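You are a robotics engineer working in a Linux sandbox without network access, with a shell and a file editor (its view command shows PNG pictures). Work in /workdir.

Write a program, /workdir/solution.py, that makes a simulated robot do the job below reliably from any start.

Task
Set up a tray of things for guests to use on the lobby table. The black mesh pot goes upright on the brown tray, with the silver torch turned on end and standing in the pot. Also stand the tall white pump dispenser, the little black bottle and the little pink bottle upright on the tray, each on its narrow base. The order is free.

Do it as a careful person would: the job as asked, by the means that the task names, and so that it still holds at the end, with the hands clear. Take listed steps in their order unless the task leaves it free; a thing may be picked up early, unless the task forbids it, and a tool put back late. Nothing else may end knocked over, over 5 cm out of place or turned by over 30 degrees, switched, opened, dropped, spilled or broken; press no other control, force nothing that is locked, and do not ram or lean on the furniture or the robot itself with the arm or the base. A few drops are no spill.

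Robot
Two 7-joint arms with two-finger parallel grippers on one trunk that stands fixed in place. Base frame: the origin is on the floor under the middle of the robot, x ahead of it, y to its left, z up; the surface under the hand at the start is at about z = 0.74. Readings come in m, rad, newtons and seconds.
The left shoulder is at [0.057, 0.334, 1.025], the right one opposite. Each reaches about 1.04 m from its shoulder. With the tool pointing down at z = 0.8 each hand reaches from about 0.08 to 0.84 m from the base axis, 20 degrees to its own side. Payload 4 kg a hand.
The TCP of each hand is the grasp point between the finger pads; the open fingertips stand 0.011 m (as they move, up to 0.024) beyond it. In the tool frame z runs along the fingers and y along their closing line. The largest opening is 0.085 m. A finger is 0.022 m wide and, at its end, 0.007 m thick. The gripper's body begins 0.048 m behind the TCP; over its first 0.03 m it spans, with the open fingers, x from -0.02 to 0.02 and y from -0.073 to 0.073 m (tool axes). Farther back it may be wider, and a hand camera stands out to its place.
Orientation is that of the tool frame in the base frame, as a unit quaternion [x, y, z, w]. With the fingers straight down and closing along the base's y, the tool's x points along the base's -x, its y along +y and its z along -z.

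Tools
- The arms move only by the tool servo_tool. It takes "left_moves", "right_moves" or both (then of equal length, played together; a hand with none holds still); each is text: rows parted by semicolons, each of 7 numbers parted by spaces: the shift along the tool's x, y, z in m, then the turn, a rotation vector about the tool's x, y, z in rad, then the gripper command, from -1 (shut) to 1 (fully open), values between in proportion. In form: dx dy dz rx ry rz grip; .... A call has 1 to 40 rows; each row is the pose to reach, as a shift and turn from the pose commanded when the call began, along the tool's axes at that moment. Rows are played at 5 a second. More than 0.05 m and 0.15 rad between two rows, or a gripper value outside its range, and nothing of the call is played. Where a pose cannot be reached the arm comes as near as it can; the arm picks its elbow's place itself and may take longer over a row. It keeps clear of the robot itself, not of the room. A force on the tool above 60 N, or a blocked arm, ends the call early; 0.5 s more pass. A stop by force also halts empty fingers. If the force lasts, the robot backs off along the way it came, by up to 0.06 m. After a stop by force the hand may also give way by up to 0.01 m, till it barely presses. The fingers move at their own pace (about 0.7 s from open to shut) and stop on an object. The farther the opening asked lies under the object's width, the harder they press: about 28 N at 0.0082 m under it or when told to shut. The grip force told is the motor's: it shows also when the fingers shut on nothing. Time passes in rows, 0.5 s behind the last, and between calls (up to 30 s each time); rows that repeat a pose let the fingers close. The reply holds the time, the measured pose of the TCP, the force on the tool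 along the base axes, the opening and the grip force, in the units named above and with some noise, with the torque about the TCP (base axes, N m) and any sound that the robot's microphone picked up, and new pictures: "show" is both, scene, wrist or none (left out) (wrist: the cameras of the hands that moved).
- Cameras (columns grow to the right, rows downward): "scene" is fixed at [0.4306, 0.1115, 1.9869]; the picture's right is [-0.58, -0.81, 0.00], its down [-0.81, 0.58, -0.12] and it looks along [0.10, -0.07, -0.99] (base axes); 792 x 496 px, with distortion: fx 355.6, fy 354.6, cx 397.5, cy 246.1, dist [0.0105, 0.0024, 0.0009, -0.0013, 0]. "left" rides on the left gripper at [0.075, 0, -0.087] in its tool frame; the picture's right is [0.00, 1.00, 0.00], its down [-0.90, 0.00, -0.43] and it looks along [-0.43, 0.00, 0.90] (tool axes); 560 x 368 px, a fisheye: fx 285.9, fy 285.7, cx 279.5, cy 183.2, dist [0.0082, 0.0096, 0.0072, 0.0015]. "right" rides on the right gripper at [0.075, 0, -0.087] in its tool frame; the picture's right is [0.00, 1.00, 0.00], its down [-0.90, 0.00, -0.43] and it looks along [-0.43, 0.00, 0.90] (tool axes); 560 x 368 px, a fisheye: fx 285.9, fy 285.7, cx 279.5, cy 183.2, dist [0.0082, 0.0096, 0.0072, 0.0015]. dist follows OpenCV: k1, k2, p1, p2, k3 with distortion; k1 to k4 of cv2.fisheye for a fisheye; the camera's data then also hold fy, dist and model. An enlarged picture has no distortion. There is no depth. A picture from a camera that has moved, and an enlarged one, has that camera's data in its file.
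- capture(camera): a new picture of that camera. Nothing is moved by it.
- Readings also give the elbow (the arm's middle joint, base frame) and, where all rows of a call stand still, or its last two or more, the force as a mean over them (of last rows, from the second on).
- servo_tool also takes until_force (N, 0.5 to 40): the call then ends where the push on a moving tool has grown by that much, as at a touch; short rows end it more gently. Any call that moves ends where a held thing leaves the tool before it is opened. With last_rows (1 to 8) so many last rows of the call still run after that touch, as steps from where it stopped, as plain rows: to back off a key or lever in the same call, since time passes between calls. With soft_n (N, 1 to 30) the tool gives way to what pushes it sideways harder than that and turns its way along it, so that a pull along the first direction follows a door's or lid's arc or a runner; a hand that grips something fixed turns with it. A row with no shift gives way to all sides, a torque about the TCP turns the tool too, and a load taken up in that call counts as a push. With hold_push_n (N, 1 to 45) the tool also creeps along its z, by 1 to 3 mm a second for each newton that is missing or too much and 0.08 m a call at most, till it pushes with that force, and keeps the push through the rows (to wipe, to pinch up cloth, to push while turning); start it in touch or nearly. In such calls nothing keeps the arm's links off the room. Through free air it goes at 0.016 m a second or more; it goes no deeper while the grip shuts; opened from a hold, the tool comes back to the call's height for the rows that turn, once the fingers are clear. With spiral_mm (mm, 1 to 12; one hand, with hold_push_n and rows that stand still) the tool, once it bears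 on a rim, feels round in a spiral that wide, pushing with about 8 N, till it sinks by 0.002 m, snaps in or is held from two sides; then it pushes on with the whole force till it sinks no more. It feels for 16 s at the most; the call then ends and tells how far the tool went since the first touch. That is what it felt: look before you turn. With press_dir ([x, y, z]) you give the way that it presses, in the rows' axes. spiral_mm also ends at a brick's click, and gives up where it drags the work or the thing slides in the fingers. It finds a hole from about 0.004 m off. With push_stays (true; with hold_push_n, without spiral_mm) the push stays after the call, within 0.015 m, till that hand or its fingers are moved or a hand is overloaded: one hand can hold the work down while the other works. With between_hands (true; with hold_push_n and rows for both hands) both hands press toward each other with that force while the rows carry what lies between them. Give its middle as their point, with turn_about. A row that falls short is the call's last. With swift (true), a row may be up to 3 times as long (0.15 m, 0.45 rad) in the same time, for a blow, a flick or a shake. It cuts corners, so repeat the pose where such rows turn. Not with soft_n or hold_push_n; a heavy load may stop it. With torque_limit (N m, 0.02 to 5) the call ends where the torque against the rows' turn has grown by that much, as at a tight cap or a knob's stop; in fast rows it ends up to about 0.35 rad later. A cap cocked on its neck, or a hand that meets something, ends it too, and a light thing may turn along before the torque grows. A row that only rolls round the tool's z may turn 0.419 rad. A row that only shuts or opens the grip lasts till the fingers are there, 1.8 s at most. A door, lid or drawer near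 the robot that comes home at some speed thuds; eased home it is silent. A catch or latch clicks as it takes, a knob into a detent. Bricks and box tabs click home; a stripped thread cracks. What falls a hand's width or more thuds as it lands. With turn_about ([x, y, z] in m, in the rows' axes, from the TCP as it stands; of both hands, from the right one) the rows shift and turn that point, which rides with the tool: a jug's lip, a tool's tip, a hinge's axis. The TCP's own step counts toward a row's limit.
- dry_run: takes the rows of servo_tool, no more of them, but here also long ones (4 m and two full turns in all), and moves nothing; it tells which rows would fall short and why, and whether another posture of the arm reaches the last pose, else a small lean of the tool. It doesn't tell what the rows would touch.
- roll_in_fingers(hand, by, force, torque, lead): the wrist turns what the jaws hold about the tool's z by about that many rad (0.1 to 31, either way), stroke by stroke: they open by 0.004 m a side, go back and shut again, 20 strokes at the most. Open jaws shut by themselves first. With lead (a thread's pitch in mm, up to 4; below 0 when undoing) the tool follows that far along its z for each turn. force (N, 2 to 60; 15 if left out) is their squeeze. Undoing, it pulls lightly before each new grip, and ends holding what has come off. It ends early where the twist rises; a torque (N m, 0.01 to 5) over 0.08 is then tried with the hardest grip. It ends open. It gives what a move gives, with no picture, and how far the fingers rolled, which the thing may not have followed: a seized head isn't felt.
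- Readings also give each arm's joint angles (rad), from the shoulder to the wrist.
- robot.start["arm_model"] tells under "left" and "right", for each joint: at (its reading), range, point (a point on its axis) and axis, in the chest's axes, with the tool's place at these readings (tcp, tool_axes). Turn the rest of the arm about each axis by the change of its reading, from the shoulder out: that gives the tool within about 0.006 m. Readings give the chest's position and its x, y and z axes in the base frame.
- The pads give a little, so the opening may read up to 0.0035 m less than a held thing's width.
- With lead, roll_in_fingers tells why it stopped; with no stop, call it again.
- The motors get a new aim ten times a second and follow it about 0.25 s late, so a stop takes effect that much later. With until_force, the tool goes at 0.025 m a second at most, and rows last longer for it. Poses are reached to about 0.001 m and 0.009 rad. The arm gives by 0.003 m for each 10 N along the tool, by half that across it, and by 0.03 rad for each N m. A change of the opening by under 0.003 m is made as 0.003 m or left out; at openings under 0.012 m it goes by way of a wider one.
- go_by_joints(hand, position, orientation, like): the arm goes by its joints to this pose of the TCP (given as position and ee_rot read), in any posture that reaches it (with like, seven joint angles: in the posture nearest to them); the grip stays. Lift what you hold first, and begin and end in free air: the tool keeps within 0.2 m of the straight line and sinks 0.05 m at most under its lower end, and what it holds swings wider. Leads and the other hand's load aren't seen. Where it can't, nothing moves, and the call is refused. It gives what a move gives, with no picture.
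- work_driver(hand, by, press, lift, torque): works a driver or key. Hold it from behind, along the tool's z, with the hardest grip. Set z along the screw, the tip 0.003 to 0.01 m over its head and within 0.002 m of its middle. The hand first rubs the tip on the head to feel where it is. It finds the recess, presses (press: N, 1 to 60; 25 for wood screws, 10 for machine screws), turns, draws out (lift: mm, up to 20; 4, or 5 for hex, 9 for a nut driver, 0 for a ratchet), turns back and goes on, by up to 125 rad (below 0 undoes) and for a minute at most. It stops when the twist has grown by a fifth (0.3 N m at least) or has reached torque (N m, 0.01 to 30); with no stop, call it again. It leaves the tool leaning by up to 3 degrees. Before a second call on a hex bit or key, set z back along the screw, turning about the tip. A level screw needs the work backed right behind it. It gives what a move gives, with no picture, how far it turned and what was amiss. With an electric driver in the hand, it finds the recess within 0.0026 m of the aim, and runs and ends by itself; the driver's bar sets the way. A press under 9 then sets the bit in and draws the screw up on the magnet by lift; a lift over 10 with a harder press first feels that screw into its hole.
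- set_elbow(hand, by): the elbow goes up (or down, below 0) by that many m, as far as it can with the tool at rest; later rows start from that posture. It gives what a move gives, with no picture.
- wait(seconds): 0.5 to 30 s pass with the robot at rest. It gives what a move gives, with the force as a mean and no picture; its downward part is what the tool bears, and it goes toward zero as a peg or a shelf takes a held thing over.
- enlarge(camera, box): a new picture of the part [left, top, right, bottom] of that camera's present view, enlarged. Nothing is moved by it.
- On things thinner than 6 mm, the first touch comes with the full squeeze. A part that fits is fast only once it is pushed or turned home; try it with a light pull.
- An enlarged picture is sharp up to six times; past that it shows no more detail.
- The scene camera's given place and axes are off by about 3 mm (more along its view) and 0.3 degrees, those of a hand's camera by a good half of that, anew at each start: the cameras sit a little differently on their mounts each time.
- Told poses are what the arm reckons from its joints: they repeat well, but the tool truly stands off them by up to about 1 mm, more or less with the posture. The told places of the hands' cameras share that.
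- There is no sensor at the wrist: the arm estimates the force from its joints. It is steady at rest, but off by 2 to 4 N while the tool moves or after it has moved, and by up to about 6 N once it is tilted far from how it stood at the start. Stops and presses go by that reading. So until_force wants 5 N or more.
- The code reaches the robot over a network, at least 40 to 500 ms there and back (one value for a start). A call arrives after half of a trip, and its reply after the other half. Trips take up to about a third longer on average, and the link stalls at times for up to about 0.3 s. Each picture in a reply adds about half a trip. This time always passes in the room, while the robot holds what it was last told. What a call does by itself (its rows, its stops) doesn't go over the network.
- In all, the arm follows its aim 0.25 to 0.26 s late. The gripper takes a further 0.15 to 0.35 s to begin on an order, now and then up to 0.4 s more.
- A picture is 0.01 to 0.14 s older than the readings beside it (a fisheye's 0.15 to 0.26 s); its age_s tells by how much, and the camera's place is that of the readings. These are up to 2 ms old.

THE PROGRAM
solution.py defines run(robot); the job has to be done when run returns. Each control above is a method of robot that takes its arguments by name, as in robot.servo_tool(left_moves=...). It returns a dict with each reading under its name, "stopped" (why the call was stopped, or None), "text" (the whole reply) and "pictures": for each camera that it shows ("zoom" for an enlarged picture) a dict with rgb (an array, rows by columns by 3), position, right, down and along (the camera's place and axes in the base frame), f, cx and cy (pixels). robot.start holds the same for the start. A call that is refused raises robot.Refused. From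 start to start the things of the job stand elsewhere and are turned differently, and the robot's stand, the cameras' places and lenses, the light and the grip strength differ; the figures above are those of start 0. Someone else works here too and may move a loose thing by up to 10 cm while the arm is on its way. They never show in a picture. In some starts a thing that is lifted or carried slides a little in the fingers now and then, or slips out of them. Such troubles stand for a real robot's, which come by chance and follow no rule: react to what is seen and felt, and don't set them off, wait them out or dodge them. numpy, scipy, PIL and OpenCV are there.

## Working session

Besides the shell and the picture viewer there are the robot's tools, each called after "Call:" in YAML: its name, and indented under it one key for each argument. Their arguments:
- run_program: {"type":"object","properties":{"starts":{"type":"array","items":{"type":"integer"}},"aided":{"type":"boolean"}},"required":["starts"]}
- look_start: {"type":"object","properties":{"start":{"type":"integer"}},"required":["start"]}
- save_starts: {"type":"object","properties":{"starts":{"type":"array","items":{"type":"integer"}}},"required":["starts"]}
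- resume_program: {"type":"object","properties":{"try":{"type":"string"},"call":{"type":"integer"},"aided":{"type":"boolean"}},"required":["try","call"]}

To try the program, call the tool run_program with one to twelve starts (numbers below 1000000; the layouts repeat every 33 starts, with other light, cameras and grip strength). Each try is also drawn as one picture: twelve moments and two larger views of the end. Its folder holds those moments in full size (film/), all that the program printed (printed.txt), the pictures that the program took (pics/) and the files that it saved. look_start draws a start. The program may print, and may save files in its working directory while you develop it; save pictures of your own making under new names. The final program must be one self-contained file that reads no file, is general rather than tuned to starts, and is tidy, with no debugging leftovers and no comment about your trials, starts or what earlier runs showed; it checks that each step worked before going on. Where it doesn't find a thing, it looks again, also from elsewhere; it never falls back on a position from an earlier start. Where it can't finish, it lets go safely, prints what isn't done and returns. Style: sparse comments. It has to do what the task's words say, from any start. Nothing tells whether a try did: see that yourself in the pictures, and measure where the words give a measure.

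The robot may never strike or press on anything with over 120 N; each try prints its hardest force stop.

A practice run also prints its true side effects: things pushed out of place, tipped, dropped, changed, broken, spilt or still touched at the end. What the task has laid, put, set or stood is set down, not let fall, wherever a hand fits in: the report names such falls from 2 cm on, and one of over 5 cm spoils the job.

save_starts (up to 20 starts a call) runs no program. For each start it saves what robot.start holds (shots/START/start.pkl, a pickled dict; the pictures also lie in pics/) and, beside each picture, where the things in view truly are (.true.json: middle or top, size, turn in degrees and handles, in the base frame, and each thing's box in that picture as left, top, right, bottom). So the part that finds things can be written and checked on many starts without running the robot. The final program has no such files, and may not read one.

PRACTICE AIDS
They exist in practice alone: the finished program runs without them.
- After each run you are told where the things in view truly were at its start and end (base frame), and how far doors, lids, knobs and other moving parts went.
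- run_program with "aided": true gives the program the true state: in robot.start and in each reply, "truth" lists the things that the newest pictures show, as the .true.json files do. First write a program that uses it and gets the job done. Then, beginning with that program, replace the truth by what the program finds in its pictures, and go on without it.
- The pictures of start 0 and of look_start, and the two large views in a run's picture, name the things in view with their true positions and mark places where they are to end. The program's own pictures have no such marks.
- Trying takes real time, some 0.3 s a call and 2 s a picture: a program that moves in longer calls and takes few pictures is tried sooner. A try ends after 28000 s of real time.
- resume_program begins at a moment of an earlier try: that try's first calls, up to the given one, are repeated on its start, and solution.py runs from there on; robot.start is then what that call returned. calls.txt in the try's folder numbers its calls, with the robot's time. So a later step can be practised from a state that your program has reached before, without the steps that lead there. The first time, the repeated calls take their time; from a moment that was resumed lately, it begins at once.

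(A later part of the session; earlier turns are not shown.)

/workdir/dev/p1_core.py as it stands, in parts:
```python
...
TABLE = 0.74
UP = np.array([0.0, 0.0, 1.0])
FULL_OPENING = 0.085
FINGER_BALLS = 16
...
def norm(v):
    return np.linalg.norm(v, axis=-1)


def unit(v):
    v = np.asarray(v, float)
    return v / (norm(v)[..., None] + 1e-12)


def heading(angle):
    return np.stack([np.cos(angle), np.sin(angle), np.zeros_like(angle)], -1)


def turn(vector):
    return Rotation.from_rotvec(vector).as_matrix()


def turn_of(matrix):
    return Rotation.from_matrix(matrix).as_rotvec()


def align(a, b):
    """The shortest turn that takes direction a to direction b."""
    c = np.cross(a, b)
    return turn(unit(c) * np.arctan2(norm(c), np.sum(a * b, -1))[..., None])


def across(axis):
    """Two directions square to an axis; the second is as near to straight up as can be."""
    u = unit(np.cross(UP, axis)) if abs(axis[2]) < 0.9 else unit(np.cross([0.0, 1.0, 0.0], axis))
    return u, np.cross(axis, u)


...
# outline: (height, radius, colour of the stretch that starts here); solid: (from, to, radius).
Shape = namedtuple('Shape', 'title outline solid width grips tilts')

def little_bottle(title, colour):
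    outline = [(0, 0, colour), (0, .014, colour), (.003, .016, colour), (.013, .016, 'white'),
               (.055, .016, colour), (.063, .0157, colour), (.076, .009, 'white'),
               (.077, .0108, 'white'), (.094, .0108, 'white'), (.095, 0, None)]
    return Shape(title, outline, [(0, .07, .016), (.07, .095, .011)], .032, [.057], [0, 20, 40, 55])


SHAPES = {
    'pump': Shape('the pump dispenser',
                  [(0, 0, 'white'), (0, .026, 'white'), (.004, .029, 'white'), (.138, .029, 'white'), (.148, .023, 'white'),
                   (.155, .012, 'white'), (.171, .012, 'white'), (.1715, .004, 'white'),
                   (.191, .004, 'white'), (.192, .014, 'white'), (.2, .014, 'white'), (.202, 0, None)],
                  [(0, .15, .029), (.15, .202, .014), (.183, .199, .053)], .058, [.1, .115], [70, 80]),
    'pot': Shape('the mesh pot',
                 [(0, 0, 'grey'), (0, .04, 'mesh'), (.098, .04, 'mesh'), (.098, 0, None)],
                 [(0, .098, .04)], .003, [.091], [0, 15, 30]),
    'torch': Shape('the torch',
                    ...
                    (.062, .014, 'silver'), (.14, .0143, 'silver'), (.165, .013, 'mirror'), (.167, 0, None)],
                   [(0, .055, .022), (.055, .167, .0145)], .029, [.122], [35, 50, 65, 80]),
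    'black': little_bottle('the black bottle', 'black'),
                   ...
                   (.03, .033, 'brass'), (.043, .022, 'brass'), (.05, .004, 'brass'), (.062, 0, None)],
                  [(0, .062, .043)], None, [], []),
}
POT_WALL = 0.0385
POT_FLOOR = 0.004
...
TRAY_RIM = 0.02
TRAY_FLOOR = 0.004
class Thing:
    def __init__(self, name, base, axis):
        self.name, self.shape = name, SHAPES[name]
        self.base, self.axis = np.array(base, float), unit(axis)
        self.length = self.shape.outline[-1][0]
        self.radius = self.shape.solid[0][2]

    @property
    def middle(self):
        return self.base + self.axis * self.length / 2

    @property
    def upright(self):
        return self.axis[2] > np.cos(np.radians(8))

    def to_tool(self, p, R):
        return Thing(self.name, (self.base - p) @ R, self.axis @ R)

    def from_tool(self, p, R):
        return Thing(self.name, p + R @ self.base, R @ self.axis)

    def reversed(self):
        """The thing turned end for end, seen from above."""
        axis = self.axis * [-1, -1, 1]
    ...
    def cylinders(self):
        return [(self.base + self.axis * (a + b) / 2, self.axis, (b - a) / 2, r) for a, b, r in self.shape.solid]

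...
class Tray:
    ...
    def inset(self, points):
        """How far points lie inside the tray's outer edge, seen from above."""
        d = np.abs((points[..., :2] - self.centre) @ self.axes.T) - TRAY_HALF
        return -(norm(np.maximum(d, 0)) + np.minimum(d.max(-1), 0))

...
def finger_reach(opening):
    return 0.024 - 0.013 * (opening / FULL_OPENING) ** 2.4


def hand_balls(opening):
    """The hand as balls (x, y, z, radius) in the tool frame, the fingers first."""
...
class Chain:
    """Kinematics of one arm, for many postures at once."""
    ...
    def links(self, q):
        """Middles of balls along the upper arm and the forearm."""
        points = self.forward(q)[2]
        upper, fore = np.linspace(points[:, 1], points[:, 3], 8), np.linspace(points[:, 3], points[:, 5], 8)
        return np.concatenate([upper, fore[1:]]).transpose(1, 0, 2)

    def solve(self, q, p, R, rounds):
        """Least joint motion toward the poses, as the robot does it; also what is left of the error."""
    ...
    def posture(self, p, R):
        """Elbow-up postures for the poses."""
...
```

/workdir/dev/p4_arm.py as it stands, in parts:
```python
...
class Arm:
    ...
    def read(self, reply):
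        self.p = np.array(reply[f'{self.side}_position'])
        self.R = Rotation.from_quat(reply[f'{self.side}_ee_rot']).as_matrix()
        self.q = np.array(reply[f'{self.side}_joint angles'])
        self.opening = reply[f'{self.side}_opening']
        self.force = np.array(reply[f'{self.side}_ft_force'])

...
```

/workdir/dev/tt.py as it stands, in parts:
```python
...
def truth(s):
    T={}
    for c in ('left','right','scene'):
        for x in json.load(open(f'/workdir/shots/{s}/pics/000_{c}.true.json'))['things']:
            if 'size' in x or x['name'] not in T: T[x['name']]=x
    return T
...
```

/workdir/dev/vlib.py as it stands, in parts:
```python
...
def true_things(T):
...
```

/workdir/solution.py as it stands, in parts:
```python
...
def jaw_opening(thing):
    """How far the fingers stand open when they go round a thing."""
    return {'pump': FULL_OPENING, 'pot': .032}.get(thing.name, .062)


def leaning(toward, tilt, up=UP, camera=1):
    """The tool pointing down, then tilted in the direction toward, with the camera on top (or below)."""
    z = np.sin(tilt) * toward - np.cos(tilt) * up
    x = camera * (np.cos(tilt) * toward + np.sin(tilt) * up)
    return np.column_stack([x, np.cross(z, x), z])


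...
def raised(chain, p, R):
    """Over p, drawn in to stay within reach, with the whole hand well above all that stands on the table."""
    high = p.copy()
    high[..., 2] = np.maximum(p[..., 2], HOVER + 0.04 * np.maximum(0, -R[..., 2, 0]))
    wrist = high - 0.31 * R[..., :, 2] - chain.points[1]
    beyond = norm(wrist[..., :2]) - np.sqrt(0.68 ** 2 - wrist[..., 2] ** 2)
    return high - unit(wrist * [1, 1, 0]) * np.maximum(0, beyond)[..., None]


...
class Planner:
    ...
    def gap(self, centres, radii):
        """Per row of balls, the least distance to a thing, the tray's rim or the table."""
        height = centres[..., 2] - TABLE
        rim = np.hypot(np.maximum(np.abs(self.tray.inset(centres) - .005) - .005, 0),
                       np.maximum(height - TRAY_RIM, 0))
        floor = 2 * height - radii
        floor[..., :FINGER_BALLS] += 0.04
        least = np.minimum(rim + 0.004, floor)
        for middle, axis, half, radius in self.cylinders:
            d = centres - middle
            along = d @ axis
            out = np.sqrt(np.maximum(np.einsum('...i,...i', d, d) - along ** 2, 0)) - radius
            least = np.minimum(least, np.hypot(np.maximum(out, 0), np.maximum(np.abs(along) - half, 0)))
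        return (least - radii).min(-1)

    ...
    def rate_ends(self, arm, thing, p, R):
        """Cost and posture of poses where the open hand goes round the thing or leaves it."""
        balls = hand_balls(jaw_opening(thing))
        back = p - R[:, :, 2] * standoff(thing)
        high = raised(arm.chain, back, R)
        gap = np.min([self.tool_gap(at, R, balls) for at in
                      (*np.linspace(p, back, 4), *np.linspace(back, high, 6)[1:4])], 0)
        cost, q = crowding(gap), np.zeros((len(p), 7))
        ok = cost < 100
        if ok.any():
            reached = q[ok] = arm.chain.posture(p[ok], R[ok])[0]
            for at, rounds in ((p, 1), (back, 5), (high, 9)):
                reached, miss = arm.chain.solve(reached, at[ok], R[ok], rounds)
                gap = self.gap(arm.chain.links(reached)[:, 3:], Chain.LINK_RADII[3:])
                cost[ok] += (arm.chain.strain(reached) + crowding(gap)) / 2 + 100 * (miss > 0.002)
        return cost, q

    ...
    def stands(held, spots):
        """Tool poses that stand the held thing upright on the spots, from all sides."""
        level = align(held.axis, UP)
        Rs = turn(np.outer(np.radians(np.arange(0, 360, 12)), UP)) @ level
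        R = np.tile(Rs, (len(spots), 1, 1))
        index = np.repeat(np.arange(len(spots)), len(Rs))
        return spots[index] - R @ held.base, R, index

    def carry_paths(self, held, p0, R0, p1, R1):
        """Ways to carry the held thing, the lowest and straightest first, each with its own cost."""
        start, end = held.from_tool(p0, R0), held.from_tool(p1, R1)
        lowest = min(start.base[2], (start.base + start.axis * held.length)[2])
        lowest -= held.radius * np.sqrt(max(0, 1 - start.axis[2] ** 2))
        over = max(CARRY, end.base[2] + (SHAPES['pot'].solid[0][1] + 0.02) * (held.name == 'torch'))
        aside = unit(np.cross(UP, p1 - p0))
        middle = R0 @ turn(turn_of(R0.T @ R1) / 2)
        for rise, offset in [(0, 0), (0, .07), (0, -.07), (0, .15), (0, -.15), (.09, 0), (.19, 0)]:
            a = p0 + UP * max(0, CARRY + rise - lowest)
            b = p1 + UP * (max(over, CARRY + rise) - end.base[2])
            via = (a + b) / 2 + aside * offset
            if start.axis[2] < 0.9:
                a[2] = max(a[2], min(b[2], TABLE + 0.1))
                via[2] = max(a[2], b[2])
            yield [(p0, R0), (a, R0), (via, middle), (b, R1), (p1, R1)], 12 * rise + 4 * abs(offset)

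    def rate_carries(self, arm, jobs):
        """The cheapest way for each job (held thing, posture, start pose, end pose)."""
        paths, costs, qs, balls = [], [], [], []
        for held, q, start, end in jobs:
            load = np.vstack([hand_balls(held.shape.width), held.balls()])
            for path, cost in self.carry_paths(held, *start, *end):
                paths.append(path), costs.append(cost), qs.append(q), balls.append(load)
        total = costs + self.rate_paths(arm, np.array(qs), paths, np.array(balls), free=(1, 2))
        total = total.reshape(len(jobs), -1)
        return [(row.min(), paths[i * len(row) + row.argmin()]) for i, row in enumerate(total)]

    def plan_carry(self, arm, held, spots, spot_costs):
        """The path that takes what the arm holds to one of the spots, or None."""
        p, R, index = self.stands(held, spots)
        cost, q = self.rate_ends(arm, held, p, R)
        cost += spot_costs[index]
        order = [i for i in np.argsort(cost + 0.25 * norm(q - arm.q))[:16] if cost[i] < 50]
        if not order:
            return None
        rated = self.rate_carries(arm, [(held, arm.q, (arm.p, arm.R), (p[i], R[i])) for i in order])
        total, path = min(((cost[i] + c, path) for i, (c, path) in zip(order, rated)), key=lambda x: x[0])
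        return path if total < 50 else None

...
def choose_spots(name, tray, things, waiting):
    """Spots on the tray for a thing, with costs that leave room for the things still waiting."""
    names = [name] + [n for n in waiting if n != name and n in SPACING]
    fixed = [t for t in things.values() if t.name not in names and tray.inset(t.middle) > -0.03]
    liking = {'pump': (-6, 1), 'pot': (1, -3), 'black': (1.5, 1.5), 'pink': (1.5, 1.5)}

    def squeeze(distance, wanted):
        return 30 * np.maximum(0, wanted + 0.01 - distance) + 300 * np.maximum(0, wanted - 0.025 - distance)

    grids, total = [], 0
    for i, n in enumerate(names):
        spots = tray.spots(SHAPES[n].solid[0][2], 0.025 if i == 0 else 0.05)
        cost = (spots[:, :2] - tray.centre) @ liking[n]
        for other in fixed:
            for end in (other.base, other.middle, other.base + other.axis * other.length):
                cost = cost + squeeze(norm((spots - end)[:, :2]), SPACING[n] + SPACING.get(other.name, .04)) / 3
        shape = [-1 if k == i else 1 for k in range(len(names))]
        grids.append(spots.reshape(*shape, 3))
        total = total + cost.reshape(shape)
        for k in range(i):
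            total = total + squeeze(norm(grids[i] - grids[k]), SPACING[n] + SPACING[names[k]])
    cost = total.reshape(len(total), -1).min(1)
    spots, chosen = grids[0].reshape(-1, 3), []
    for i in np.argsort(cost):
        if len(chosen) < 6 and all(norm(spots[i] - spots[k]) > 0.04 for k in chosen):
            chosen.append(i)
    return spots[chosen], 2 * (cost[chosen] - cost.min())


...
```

```bash
cd /workdir && cat dev/test_plan.py dev/test_torch.py; head -c 600 dev/tt.py
```

```text
import sys,time,pickle; sys.path.insert(0,'/workdir/dev')
from tt import truth
exec(open('/workdir/dev/p1_core.py').read()); exec(open('/workdir/dev/p3_plan.py').read())
NAMES={'pen pot':'pot','torch':'torch','hand gel pump bottle':'pump','shoe spray bottle':'black','lotion bottle':'pink','desk bell':'bell'}
class A: pass
def world(s):
    T=truth(s); things={}
    for k,n in NAMES.items():
        if k not in T: continue
        c=np.array(T[k]['centre'])
        if n=='torch':
            a=-heading(np.radians(T[k]['yaw'])); a[2]=-0.052; a=unit(a); things[n]=Thing(n,c-[0,0,.0045]-a*.0835,a)
        else: things[n]=Thing(n,[c[0],c[1],TABLE],UP)
    t=T['guest room tray']; return Tray(t['centre'],np.radians(t['yaw'])),things
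if __name__=='__main__':
  for s in map(int,sys.argv[1:]):
    st=pickle.load(open(f'/workdir/shots/{s}/start.pkl','rb')); arms=[]
    for n in ('left','right'):
        a=A(); a.side=n; a.chain=Chain(st,n); arms.append(a)
    tray,things=world(s); wait=['pump','pot','torch','black','pink']; o=f'{s:2d}'; t0=time.time()
    while wait:
        for n in wait:
            if n=='torch':
                if 'pot' in wait: continue
                spots,c=things['pot'].base[None]+UP*POT_FLOOR,np.zeros(1)
            else: spots,c=choose_spots(n,tray,things,wait)
            P=Planner(tray,things,n); g=P.plan_grasp(arms,things[n],spots,c)
            if g is not None: break
            o+=f' | {n} NONE'
        if g is None: break
        held=things[n].to_tool(g.p,g.R); things[n]=held.from_tool(*g.way[-1]); wait.remove(n)
        gap=min(P.tool_gap(p[None],R[None],hand_balls(jaw_opening(held)))[0] for p,R in (g.way[0],g.way[-1]))
        o+=f' | {n} {g.arm.side[0]} t{np.degrees(g.style[1]):.0f} c{g.style[2]} h{(g.way[3][0]-g.way[4][0])[2]*100:.0f} g{gap*1000:.0f}'
    print(o,f'{time.time()-t0:.0f}s',flush=True)
import sys; sys.path.insert(0,'/workdir/dev')
from test_plan import *
rng=np.random.default_rng(int(sys.argv[1])); bad=0;N=0
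for s in list(range(33))*2:
    st=pickle.load(open(f'/workdir/shots/{s}/start.pkl','rb')); arms=[]
    for n in ('left','right'):
        a=A(); a.side=n; a.chain=Chain(st,n); arms.append(a)
    tray,things=world(s); wait=['pump','pot','torch','black','pink']
    for n in ('pump','pot'):
        things[n]=Thing(n,choose_spots(n,tray,things,wait)[0][0],UP); wait.remove(n)
    t=things['torch']
    if N>=33 or int(sys.argv[1]):
      for k in range(100):
        d=heading(rng.uniform(0,6.3))*rng.uniform(.05,.1); u=Thing('torch',t.base+d,turn(UP*rng.normal(0,.3))@t.axis); b=u.balls()
        if b[:,0].min()>0.19 and tray.inset(b).max()<-0.02 and min(norm((b[:,:3]-o.base)[:,:2]).min()-o.radius for o in things.values() if o.name!='torch')>0.02: things['torch']=u; break
    N+=1
    g=Planner(tray,things,'torch').plan_grasp(arms,things['torch'],things['pot'].base[None]+UP*POT_FLOOR,np.zeros(1))
    if g is None: bad+=1; print(N,s,np.round(things['torch'].base,2),np.round(things['torch'].axis,2),np.round(things['pot'].base,2),'tray',round(tray.inset(things['torch'].balls()).max(),3))
print(bad,N)
import pickle,json,numpy as np
def truth(s):
    T={}
    for c in ('left','right','scene'):
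        for x in json.load(open(f'/workdir/shots/{s}/pics/000_{c}.true.json'))['things']:
            if 'size' in x or x['name'] not in T: T[x['name']]=x
    return T
if __name__=='__main__':
  for s in range(40):
    d=pickle.load(open(f'shots/{s}/start.pkl','rb'))
    p=d['pictures']['scene']; T=truth(s)
    o=f"{s:2d} f{p['f']:.0f} cam{np.round(p['position'],2)} L{np.round(d['left_position'],2)} R{np.round(d['right_position'],2)}\n   "
    for n,k in (('pen pot','pot'),('guest room tray','tray'),('
```

```bash
cd /workdir && cp dev/p3_plan.py dev/p3_old.py && cat > dev/p3_plan.py <<'EOF'


# ---------------------------------------------------------------- planning

HOVER = 1.08
CARRY = TABLE + TRAY_RIM + 0.026
LOOKOUT = np.array([0.38, 0.47, 1.12])
TRUNK = [(np.array([-.04, 0, 1.3]), UP, .6, .05), (np.array([.06, .33, .9]), UP, .18, .055),
         (np.array([.06, -.33, .9]), UP, .18, .055)]
SPACING = {'pump': .075, 'pot': .06, 'black': .04, 'pink': .04}

Style = namedtuple('Style', 'height tilt camera wall')
Grasp = namedtuple('Grasp', 'cost arm bold p R posture way')


def leaning(toward, tilt, up=UP, camera=1):
    """The tool pointing down, then tilted in the direction toward, with the camera on top (or below)."""
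    z = np.sin(tilt) * toward - np.cos(tilt) * up
    x = camera * (np.cos(tilt) * toward + np.sin(tilt) * up)
    return np.column_stack([x, np.cross(z, x), z])


def lookout(sign):
    """The pose beside the table, on the left (1) or right (-1), from which a hand's camera overlooks it."""
    p = LOOKOUT * [1, sign, 1]
    return p, leaning(unit([0.2, -p[1], 0]), np.radians(56))


def jaw_opening(thing, bold):
    """How far the fingers stand open when they go round a thing."""
    return min(FULL_OPENING, thing.shape.width + (0.017 if bold else 0.031))


def grasp_styles(thing, bold):
    grips, tilts = list(thing.shape.grips), list(thing.shape.tilts)
    if not thing.upright:
        tilts = {'pot': [35, 45], 'black': [55, 70], 'pink': [55, 70]}.get(thing.name, tilts)
    if bold:
        grips, tilts = grips + thing.shape.spare_grips, tilts + [tilts[0] * 0.7, tilts[-1] + 8]
    walls = (-1, 1) if thing.name == 'pot' else (0,)
    cameras = (1,) if thing.name == 'pump' and thing.upright else (1, -1)
    return [Style(*style) for style in product(grips, np.radians(sorted(set(tilts))), cameras, walls)
            if style[1] or style[2] > 0]


def grasp_poses(thing, style, floor):
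    """Tool poses for a grip from every open side, raised as far as keeps the fingertips off the floor."""
    u, v = across(thing.axis)
    sides = [u * np.cos(a) + v * np.sin(a) for a in np.radians(np.arange(0, 360, 12))]
    R = np.array([leaning(side, style.tilt, thing.axis, style.camera) for side in ([-v] if thing.lying else sides)])
    p = thing.base + thing.axis * style.height + R[:, :, 1] * style.wall * POT_WALL
    lowest = p[:, 2] + finger_reach(thing.shape.width) * R[:, 2, 2] - 0.011 * np.abs(R[:, 2, 0])
    return p + np.outer(np.maximum(0, floor + 0.0035 - lowest), UP), R


def standoff(thing):
    return {'pot': .085, 'torch': .08}.get(thing.name, .1)


def raised(chain, p, R):
    """Over p, drawn in to stay within reach, with the whole hand well above all that stands on the table."""
    high = p.copy()
    high[..., 2] = np.maximum(p[..., 2], HOVER + 0.04 * np.maximum(0, -R[..., 2, 0]))
    wrist = high - 0.31 * R[..., :, 2] - chain.points[1]
    beyond = norm(wrist[..., :2]) - np.sqrt(np.maximum(0.68 ** 2 - wrist[..., 2] ** 2, 0))
    return high - unit(wrist * [1, 1, 0]) * np.maximum(0, beyond)[..., None]


class Planner:
    """Rates one arm's poses and paths among the things as they were last seen; a bold one accepts tight gaps."""

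    def __init__(self, arm, tray, others, bold):
        self.arm, self.chain, self.tray, self.bold = arm, arm.chain, tray, bold
        p, R = lookout(-arm.sign)
        self.cylinders = TRUNK + [(p - 0.15 * R[:, 2], R[:, 2], .17, .07)] + [c for t in others for c in t.cylinders()]

    def crowding(self, gap):
        return 4 * np.maximum(0, 1 - gap / 0.04) ** 2 + 100 * (gap < (0.001 if self.bold else 0.007))

    def gap(self, centres, radii):
        """Per row of balls, the least distance to a thing, the tray's rim or the table."""
        height = centres[..., 2] - TABLE
        rim = np.hypot(np.maximum(np.abs(self.tray.inset(centres) - .005) - .005, 0),
                       np.maximum(height - TRAY_RIM, 0))
        floor = 2 * height - radii
        floor[..., :FINGER_BALLS] += 0.04
        least = np.minimum(rim + 0.004, floor)
        for middle, axis, half, radius in self.cylinders:
            d = centres - middle
            along = d @ axis
            out = np.sqrt(np.maximum(np.einsum('...i,...i', d, d) - along ** 2, 0)) - radius
            least = np.minimum(least, np.hypot(np.maximum(out, 0), np.maximum(np.abs(along) - half, 0)))
        return (least - radii).min(-1)

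    def tool_gap(self, p, R, balls):
        return self.gap(p[:, None] + balls[..., :3] @ R.transpose(0, 2, 1), balls[..., 3])

    def arm_gap(self, q):
        return self.gap(self.chain.links(q)[:, 3:], Chain.LINK_RADII[3:])

    def rate_ends(self, thing, p, R):
        """Cost and posture of poses where the open hand goes round the thing or leaves it."""
        balls = hand_balls(jaw_opening(thing, self.bold))
        back = p - R[:, :, 2] * standoff(thing)
        high = raised(self.chain, back, R)
        gap = np.min([self.tool_gap(at, R, balls) for at in
                      (*np.linspace(p, back, 4), *np.linspace(back, high, 6)[1:4])], 0)
        cost, q = self.crowding(gap), np.zeros((len(p), 7))
        ok = cost < 100
        if ok.any():
            reached = q[ok] = self.chain.posture(p[ok], R[ok])[0]
            for at, rounds in ((p, 1), (back, 5), (high, 9)):
                reached, miss = self.chain.solve(reached, at[ok], R[ok], rounds)
                cost[ok] += (self.chain.strain(reached) + self.crowding(self.arm_gap(reached))) / 2
                cost[ok] += 100 * (miss > 0.002)
        return cost, q

    def rate_paths(self, q, paths, balls):
        """Follows paths of equally many poses; the load's balls are checked on all legs but the first and last."""
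        ps, Rs = (np.array([[pose[k] for pose in path] for path in paths]) for k in (0, 1))
        gap, strain, travel, miss = np.ones(len(q)), np.zeros(len(q)), np.zeros(len(q)), np.zeros(len(q))
        legs = ps.shape[1] - 1
        for leg in range(legs):
            shift = ps[:, leg + 1] - ps[:, leg]
            swing = turn_of(Rs[:, leg].transpose(0, 2, 1) @ Rs[:, leg + 1])
            count = int(max(norm(shift).max() / 0.03, norm(swing).max() / 0.15)) + 1
            for t in np.arange(1, count + 1) / count:
                p, R = ps[:, leg] + shift * t, Rs[:, leg] @ turn(swing * t)
                reached, error = self.chain.solve(q, p, R, 3)
                travel, q, miss = travel + norm(reached - q), reached, np.maximum(miss, error)
                strain, gap = np.maximum(strain, self.chain.strain(q)), np.minimum(gap, self.arm_gap(q))
                if 0 < leg < legs - 1:
                    gap = np.minimum(gap, self.tool_gap(p, R, balls))
        return self.crowding(gap - 0.004) + strain + 0.15 * travel + 100 * (miss > 0.003)

    @staticmethod
    def stands(held, spots):
        """Tool poses that stand the held thing upright on the spots, from all sides."""
        Rs = turn(np.outer(np.radians(np.arange(0, 360, 12)), UP)) @ align(held.axis, UP)
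        R = np.tile(Rs, (len(spots), 1, 1))
        index = np.repeat(np.arange(len(spots)), len(Rs))
        return spots[index] - R @ held.base, R, index

    @staticmethod
    def carry_paths(held, p0, R0, p1, R1):
        """Ways to carry the held thing, the lowest and straightest first, each with its own cost."""
        start, end = held.from_tool(p0, R0), held.from_tool(p1, R1)
        into_pot = end.base[2] > TABLE + TRAY_FLOOR + POT_FLOOR / 2
        over = end.base[2] + SHAPES['pot'].solid[0][1] + 0.02 if into_pot else CARRY
        aside = unit(np.cross(UP, p1 - p0))
        middle = R0 @ turn(turn_of(R0.T @ R1) / 2)
        for rise, offset in [(0, 0), (0, .07), (0, -.07), (0, .15), (0, -.15), (.09, 0), (.19, 0)]:
            a = p0 + UP * max(0, CARRY + rise - start.lowest)
            b = p1 + UP * (max(over, CARRY + rise) - end.base[2])
            via = (a + b) / 2 + aside * offset
            if start.lying or into_pot:
                a[2] = max(a[2], min(b[2], TABLE + 0.1))
                via[2] = max(a[2], b[2])
            yield [(p0, R0), (a, R0), (via, middle), (b, R1), (p1, R1)], 12 * rise + 4 * abs(offset)

    def rate_carries(self, jobs):
        """The cheapest way for each job (held thing, posture, start pose, end pose)."""
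        paths, costs, qs, balls = [], [], [], []
        for held, q, start, end in jobs:
            load = np.vstack([hand_balls(held.shape.width), held.balls()])
            for path, cost in self.carry_paths(held, *start, *end):
                paths.append(path), costs.append(cost), qs.append(q), balls.append(load)
        total = (costs + self.rate_paths(np.array(qs), paths, np.array(balls))).reshape(len(jobs), -1)
        return [(row.min(), paths[i * len(row) + row.argmin()]) for i, row in enumerate(total)]

    def plan_carry(self, held, spots, spot_costs):
        """The path that takes what the arm holds to one of the spots, or None."""
        arm = self.arm
        p, R, index = self.stands(held, spots)
        cost, q = self.rate_ends(held, p, R)
        cost += spot_costs[index]
        order = [i for i in np.argsort(cost + 0.25 * norm(q - arm.q))[:24] if cost[i] < 50]
        if not order:
            return None
        rated = self.rate_carries([(held, arm.q, arm.aim, (p[i], R[i])) for i in order])
        total, path = min(((cost[i] + c, path) for i, (c, path) in zip(order, rated)), key=lambda x: x[0])
        return path if total < 50 else None

    def plan_grasps(self, thing, spots, spot_costs):
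        """Grasps from which the thing can be stood on one of the spots."""
        pairs = []
        for style in grasp_styles(thing, self.bold):
            p0, R0 = grasp_poses(thing, style, self.tray.floor(thing.middle))
            take, q0 = self.rate_ends(thing, p0, R0)
            if take.min() > 50:
                continue
            take += 0.6 * style.tilt * thing.upright * (thing.name != 'pump') + 0.5 * (style.camera < 0)
            held = thing.to_tool(p0[0], R0[0])
            p1, R1, index = self.stands(held, spots)
            put, q1 = self.rate_ends(thing, p1, R1)
            ends = take[:, None] + put + spot_costs[index]
            guess = ends + 0.25 * norm(q0[:, None] - q1)
            for i in np.argsort(guess.min(1))[:4]:
                for j in np.argsort(guess[i])[:8 if thing.lying else 1]:
                    pairs.append((guess[i, j], ends[i, j], (held, q0[i], (p0[i], R0[i]), (p1[j], R1[j]))))
        pairs = [pair for pair in sorted(pairs, key=lambda x: x[0])[:60 if self.bold else 24] if pair[0] < 50]
        rated = self.rate_carries([job for _, _, job in pairs]) if pairs else []
        return [Grasp(ends + cost, self.arm, self.bold, *job[2], job[1], path)
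                for (_, ends, job), (cost, path) in zip(pairs, rated) if ends + cost < 50]


def tray_spots(name, tray, others, waiting):
    """Spots on the tray for a thing, with costs that leave room for the things still waiting."""
    names = [name] + [n for n in waiting if n != name and n in SPACING]
    fixed = [t for t in others if t.name not in names and tray.inset(t.middle) > -0.03]
    liking = {'pump': (-6, 1), 'pot': (1, -3), 'black': (1.5, 1.5), 'pink': (1.5, 1.5)}

    def squeeze(distance, wanted):
        return 30 * np.maximum(0, wanted + 0.01 - distance) + 300 * np.maximum(0, wanted - 0.025 - distance)

    grids, total = [], 0
    for i, n in enumerate(names):
        spots = tray.spots(SHAPES[n].solid[0][2], 0.025 if i == 0 else 0.05)
        cost = (spots[:, :2] - tray.centre) @ liking[n]
        for other in fixed:
            for end in (other.base, other.middle, other.base + other.axis * other.length):
                cost = cost + squeeze(norm((spots - end)[:, :2]), SPACING[n] + SPACING.get(other.name, .04)) / 3
        shape = [-1 if k == i else 1 for k in range(len(names))]
        grids.append(spots.reshape(*shape, 3))
        total = total + cost.reshape(shape)
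        for k in range(i):
            total = total + squeeze(norm(grids[i] - grids[k]), SPACING[n] + SPACING[names[k]])
    spots, cost = grids[0].reshape(-1, 3), total.reshape(len(total), -1).min(1)
    return spread(spots, 2 * cost + 100 * (room(spots, others) < SHAPES[name].solid[0][2] + 0.012), 0.04, 6)


def table_spots(thing, tray, others):
    """Free spots to stand a thing on for a new grip; lying between the things, they are surely on the table."""
    anchors = np.array([t.middle[:2] for t in (thing, *others)] + [tray.centre])
    flat = np.linspace(anchors[:, None], anchors[None], 7)[1:-1].reshape(-1, 2)
    spots = np.column_stack([flat, np.full(len(flat), TABLE)])
    free = np.minimum(room(spots, others), -tray.inset(spots)) > thing.radius + 0.035
    return spread(spots, 100 * ~free + 5 * norm(spots - thing.middle) + 10 * np.maximum(0, 0.4 - flat[:, 0]), 0.07, 8)


def room(spots, others):
    """The distance from each spot to the nearest of the things, seen from above."""
    balls = np.vstack([[(9, 9, 9, 0)], *(t.balls() for t in others)])
    return norm(spots[:, None, :2] - balls[:, :2]).min(1) - 0.004


def spread(spots, costs, apart, count):
    chosen = []
    for i in np.argsort(costs):
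        if len(chosen) < count and all(norm(spots[i] - spots[k]) > apart for k in chosen):
            chosen.append(i)
    return spots[chosen], costs[chosen] - costs.min() + 100 * (costs.min() >= 100)
EOF
python3 - <<'EOF'
s=open('/workdir/dev/p1_core.py').read()
s=s.replace("'title outline solid width grips tilts')","'title outline solid width grips spare_grips tilts')")
s=s.replace(".032, [.057], [0, 20, 40, 55])",".032, [.057], [.035], [0, 20, 40, 55])")
s=s.replace(".058, [.1, .115], [70, 80])",".058, [.1, .115], [.07, .128], [70, 80])")
s=s.replace(".003, [.091], [0, 15, 30])",".003, [.091], [], [0, 15, 30])")
s=s.replace(".029, [.122], [35, 50, 65, 80])",".029, [.122], [.145], [35, 50, 65, 80])")
s=s.replace("None, [], []),","None, [], [], []),")
s=s.replace('''    def to_tool(self''','''    @property
    def lying(self):
        return self.axis[2] < 0.9

    @property
    def lowest(self):
        return self.middle[2] - self.length / 2 * abs(self.axis[2]) - self.radius * norm(self.axis[:2])

    def to_tool(self''',1)
open('/workdir/dev/p1_core.py','w').write(s)
EOF
cat > dev/test_plan.py <<'EOF'
import sys; sys.path.insert(0,'/workdir/dev')
from tt import truth
exec(open('/workdir/dev/vlib.py').read())
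class A: pass
def world(s):
    st=pickle.load(open(f'/workdir/shots/{s}/start.pkl','rb')); arms=[]
    for n,sg in (('left',1),('right',-1)):
        a=A(); a.side=n; a.sign=sg; a.chain=Chain(st,n); arms.append(a)
    return (arms,*true_things(truth(s)))
def plan(arms,tray,things,n,wait):
    others=[t for k,t in things.items() if k!=n]
    goal=(things['pot'].base[None]+UP*POT_FLOOR,np.zeros(1)) if n=='torch' else tray_spots(n,tray,others,wait)
    for lvl,(bold,sp) in enumerate(((False,goal),(True,goal),(False,table_spots(things[n],tray,others)),(True,table_spots(things[n],tray,others)))):
        gs=[g for a in arms for g in Planner(a,tray,others,bold).plan_grasps(things[n],*sp)]
        if gs: return min(gs,key=lambda g:g.cost),lvl
    return None,9
if __name__=='__main__':
  order=sys.argv[1].split(','); tot={n:[] for n in order}; rng=np.random.default_rng(1)
  for s in range(33):
    arms,tray,things=world(s); wait=list(order); o=f'{s:2d}'; show=False
    if len(sys.argv)>2:
      for n in order:
        t=things[n]
        for k in range(100):
          d=heading(rng.uniform(0,6.3))*rng.uniform(.05,.1); u=Thing(n,t.base+d,turn(UP*rng.normal(0,.3))@t.axis); b=u.balls()
          if b[:,0].min()>0.19 and b[:,0].max()<.97 and tray.inset(b).max()<-0.015 and room(b,[o_ for o_ in things.values() if o_.name!=n]).min()>0.02: things[n]=u; break
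    for k in range(9):
        if not wait: break
        n=wait[0]; g,lvl=plan(arms,tray,things,n,wait); show|=lvl>0
        if g is None: o+=f' | {n} NONE'; wait.pop(0); continue
        things[n]=things[n].to_tool(g.p,g.R).from_tool(*g.way[-1]); tot[n].append(g.cost)
        o+=f' | {n} {g.arm.side[0]} L{lvl} c{g.cost:.1f}'
        if lvl<2: wait.pop(0)
    if show: print(o,flush=True)
  print({n:(round(float(np.mean(c)),1),round(float(np.max(c)),1)) for n,c in tot.items()})
EOF
export OMP_NUM_THREADS=1 OPENBLAS_NUM_THREADS=1; time (python3 dev/test_plan.py pump,pot,torch,black,pink > dev/o1.txt 2>&1 & python3 dev/test_plan.py pot,torch,pump,black,pink > dev/o2.txt 2>&1; wait); cat dev/o1.txt dev/o2.txt
```

```text
 9 | pump r L0 c0.9 | pot l L0 c0.8 | torch l L1 c6.8 | black r L0 c1.5 | pink r L0 c1.3
23 | pump l L0 c0.9 | pot l L0 c0.8 | torch r L1 c3.7 | black l L0 c1.5 | pink l L0 c1.6
{'pump': (0.7, 1.2), 'pot': (0.8, 1.7), 'torch': (4.6, 7.4), 'black': (1.5, 3.3), 'pink': (1.6, 3.1)}
23 | pot l L0 c0.8 | torch r L1 c3.8 | pump l L0 c1.6 | black r L0 c1.3 | pink r L0 c1.4
{'pot': (0.8, 1.1), 'torch': (4.4, 7.0), 'pump': (1.2, 2.2), 'black': (1.5, 3.4), 'pink': (1.7, 3.1)}
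real	4m4.483s
user	7m43.746s
sys	0m1.111s
```

```bash
cd /workdir && export OMP_NUM_THREADS=1 OPENBLAS_NUM_THREADS=1; (python3 dev/test_plan.py pot,torch,pump,black,pink p > dev/o2.txt 2>&1 &) ; cat runs/008_start106/printed.txt | head -30; sed -n 1,12p runs/008_start105/calls.txt
```

```text
pump right [0.1  1.22 1.   0.  ]
 shut rel [-0.013 -0.001  0.005] tilt 0 yaw 130.0 foot 0.74 op 0.0576 F [ 0.9  3.7 -2.7] 
  lift True rel [-0.012 -0.001  0.005] tilt 0 yaw 130.0 foot 0.777 op 0.0576 F [ 0.5  3.9 -7.2] 
  via True rel [-0.042  0.002  0.042] tilt 6 yaw 157.0 foot 0.739 op 0.0572 F [2.6 4.6 0.7] 
  over True rel [-0.042  0.002  0.043] tilt 7 yaw -173.0 foot 0.738 op 0.0572 F [5.  1.7 3.8] 
  down True dz 0.0304 rel [-0.033  0.002  0.041] tilt 4 yaw -173.0 foot 0.741 op 0.0564 F [ 2.1  3.1 -5.4] stopped in row 5 (right hand): the force on the tool changed by as much as was asked; the commanded pose now lies on the row's line, as far along as the tool got
  left [0.518, 0.013, 0.825] 0 [0.74, 0.911]
pot right [ 0.09  0.26  1.   -1.  ]
 shut rel [-0.008  0.036  0.041] tilt 0 yaw 80.0 foot 0.74 op 0.0064 F [-1.  -0.4 -1.2] 
  lift True rel [-0.006  0.036  0.043] tilt 3 yaw 81.0 foot 0.775 op 0.006 F [ 0.5 -0.7 -3.2] 
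  via True rel [-0.006  0.037  0.043] tilt 3 yaw 74.0 foot 0.775 op 0.006 F [-1.   0.6 -2.7] 
  over True rel [-0.006  0.037  0.043] tilt 2 yaw 67.0 foot 0.775 op 0.006 F [ 0.2  0.8 -2.4] 
  down True dz 0.0026 rel [-0.006  0.036  0.043] tilt 2 yaw 67.0 foot 0.744 op 0.006 F [-0.6  0.5 -0.6] stopped in row 14 (right hand): the force on the tool changed by as much as was asked; the commanded pose now lies on the row's line, as far along as the tool got
  left [0.372, 0.127, 0.793] 0 [0.744, 0.842]
torch no plan
black right [0.06 0.35 1.   0.  ]
 shut rel [-0.003 -0.     0.009] tilt 0 yaw -164.0 foot 0.74 op 0.0312 F [-0.2 -0.4 -1.1] 
  lift True rel [-0.003 -0.     0.009] tilt 0 yaw -164.0 foot 0.779 op 0.0312 F [-0.1  0.6 -2.2] 
  via True rel [-0.004 -0.     0.008] tilt 0 yaw -146.0 foot 0.778 op 0.0312 F [ 0.4  0.5 -0.7] 
  over True rel [-0.004  0.001  0.008] tilt 0 yaw -127.0 foot 0.778 op 0.0312 F [ 0.7 -0.1 -2.2] 
  down True dz 0.0032 rel [-0.005 -0.     0.013] tilt 0 yaw -128.0 foot 0.744 op 0.0312 F [-0.3 -0.1 -1. ] stopped in row 13 (right hand): the force on the tool changed by as much as was asked; the commanded pose now lies on the row's line, as far along as the tool got
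  left [0.409, -0.075, 0.791] 0 [0.744, 0.839]
pink right [0.06 0.35 1.   0.  ]
 shut rel [-0.003 -0.     0.009] tilt 0 yaw 105.0 foot 0.74 op 0.0316 F [-1.6  0.8  0.1] 
  lift True rel [-0.003 -0.     0.008] tilt 0 yaw 105.0 foot 0.778 op 0.0316 F [-1.2 -1.1 -1.2] 
  via True rel [-0.004  0.     0.009] tilt 0 yaw 132.0 foot 0.777 op 0.0316 F [-1.2  1.6 -1.2] 
  over True rel [-0.006 -0.     0.013] tilt 0 yaw 160.0 foot 0.774 op 0.0312 F [ 0.5  0.1 -1.9] 
  down True dz 0.0042 rel [-0.005 -0.     0.012] tilt 0 yaw 160.0 foot 0.744 op 0.0312 F [-1.1  2.2 -0.2] stopped in row 13 (right hand): the force on the tool changed by as much as was asked; the commanded pose now lies on the row's line, as far along as the tool got
  left [0.324, -0.013, 0.791] 0 [0.744, 0.839]
1 1.2 s servo_tool
2 9.4 s go_by_joints
3 17.5 s go_by_joints
4 17.7 s enlarge
5 18.0 s enlarge
6 18.3 s enlarge
7 18.6 s enlarge
8 19.0 s enlarge
9 26.3 s go_by_joints
10 27.8 s servo_tool
11 28.0 s capture
12 28.3 s enlarge
```

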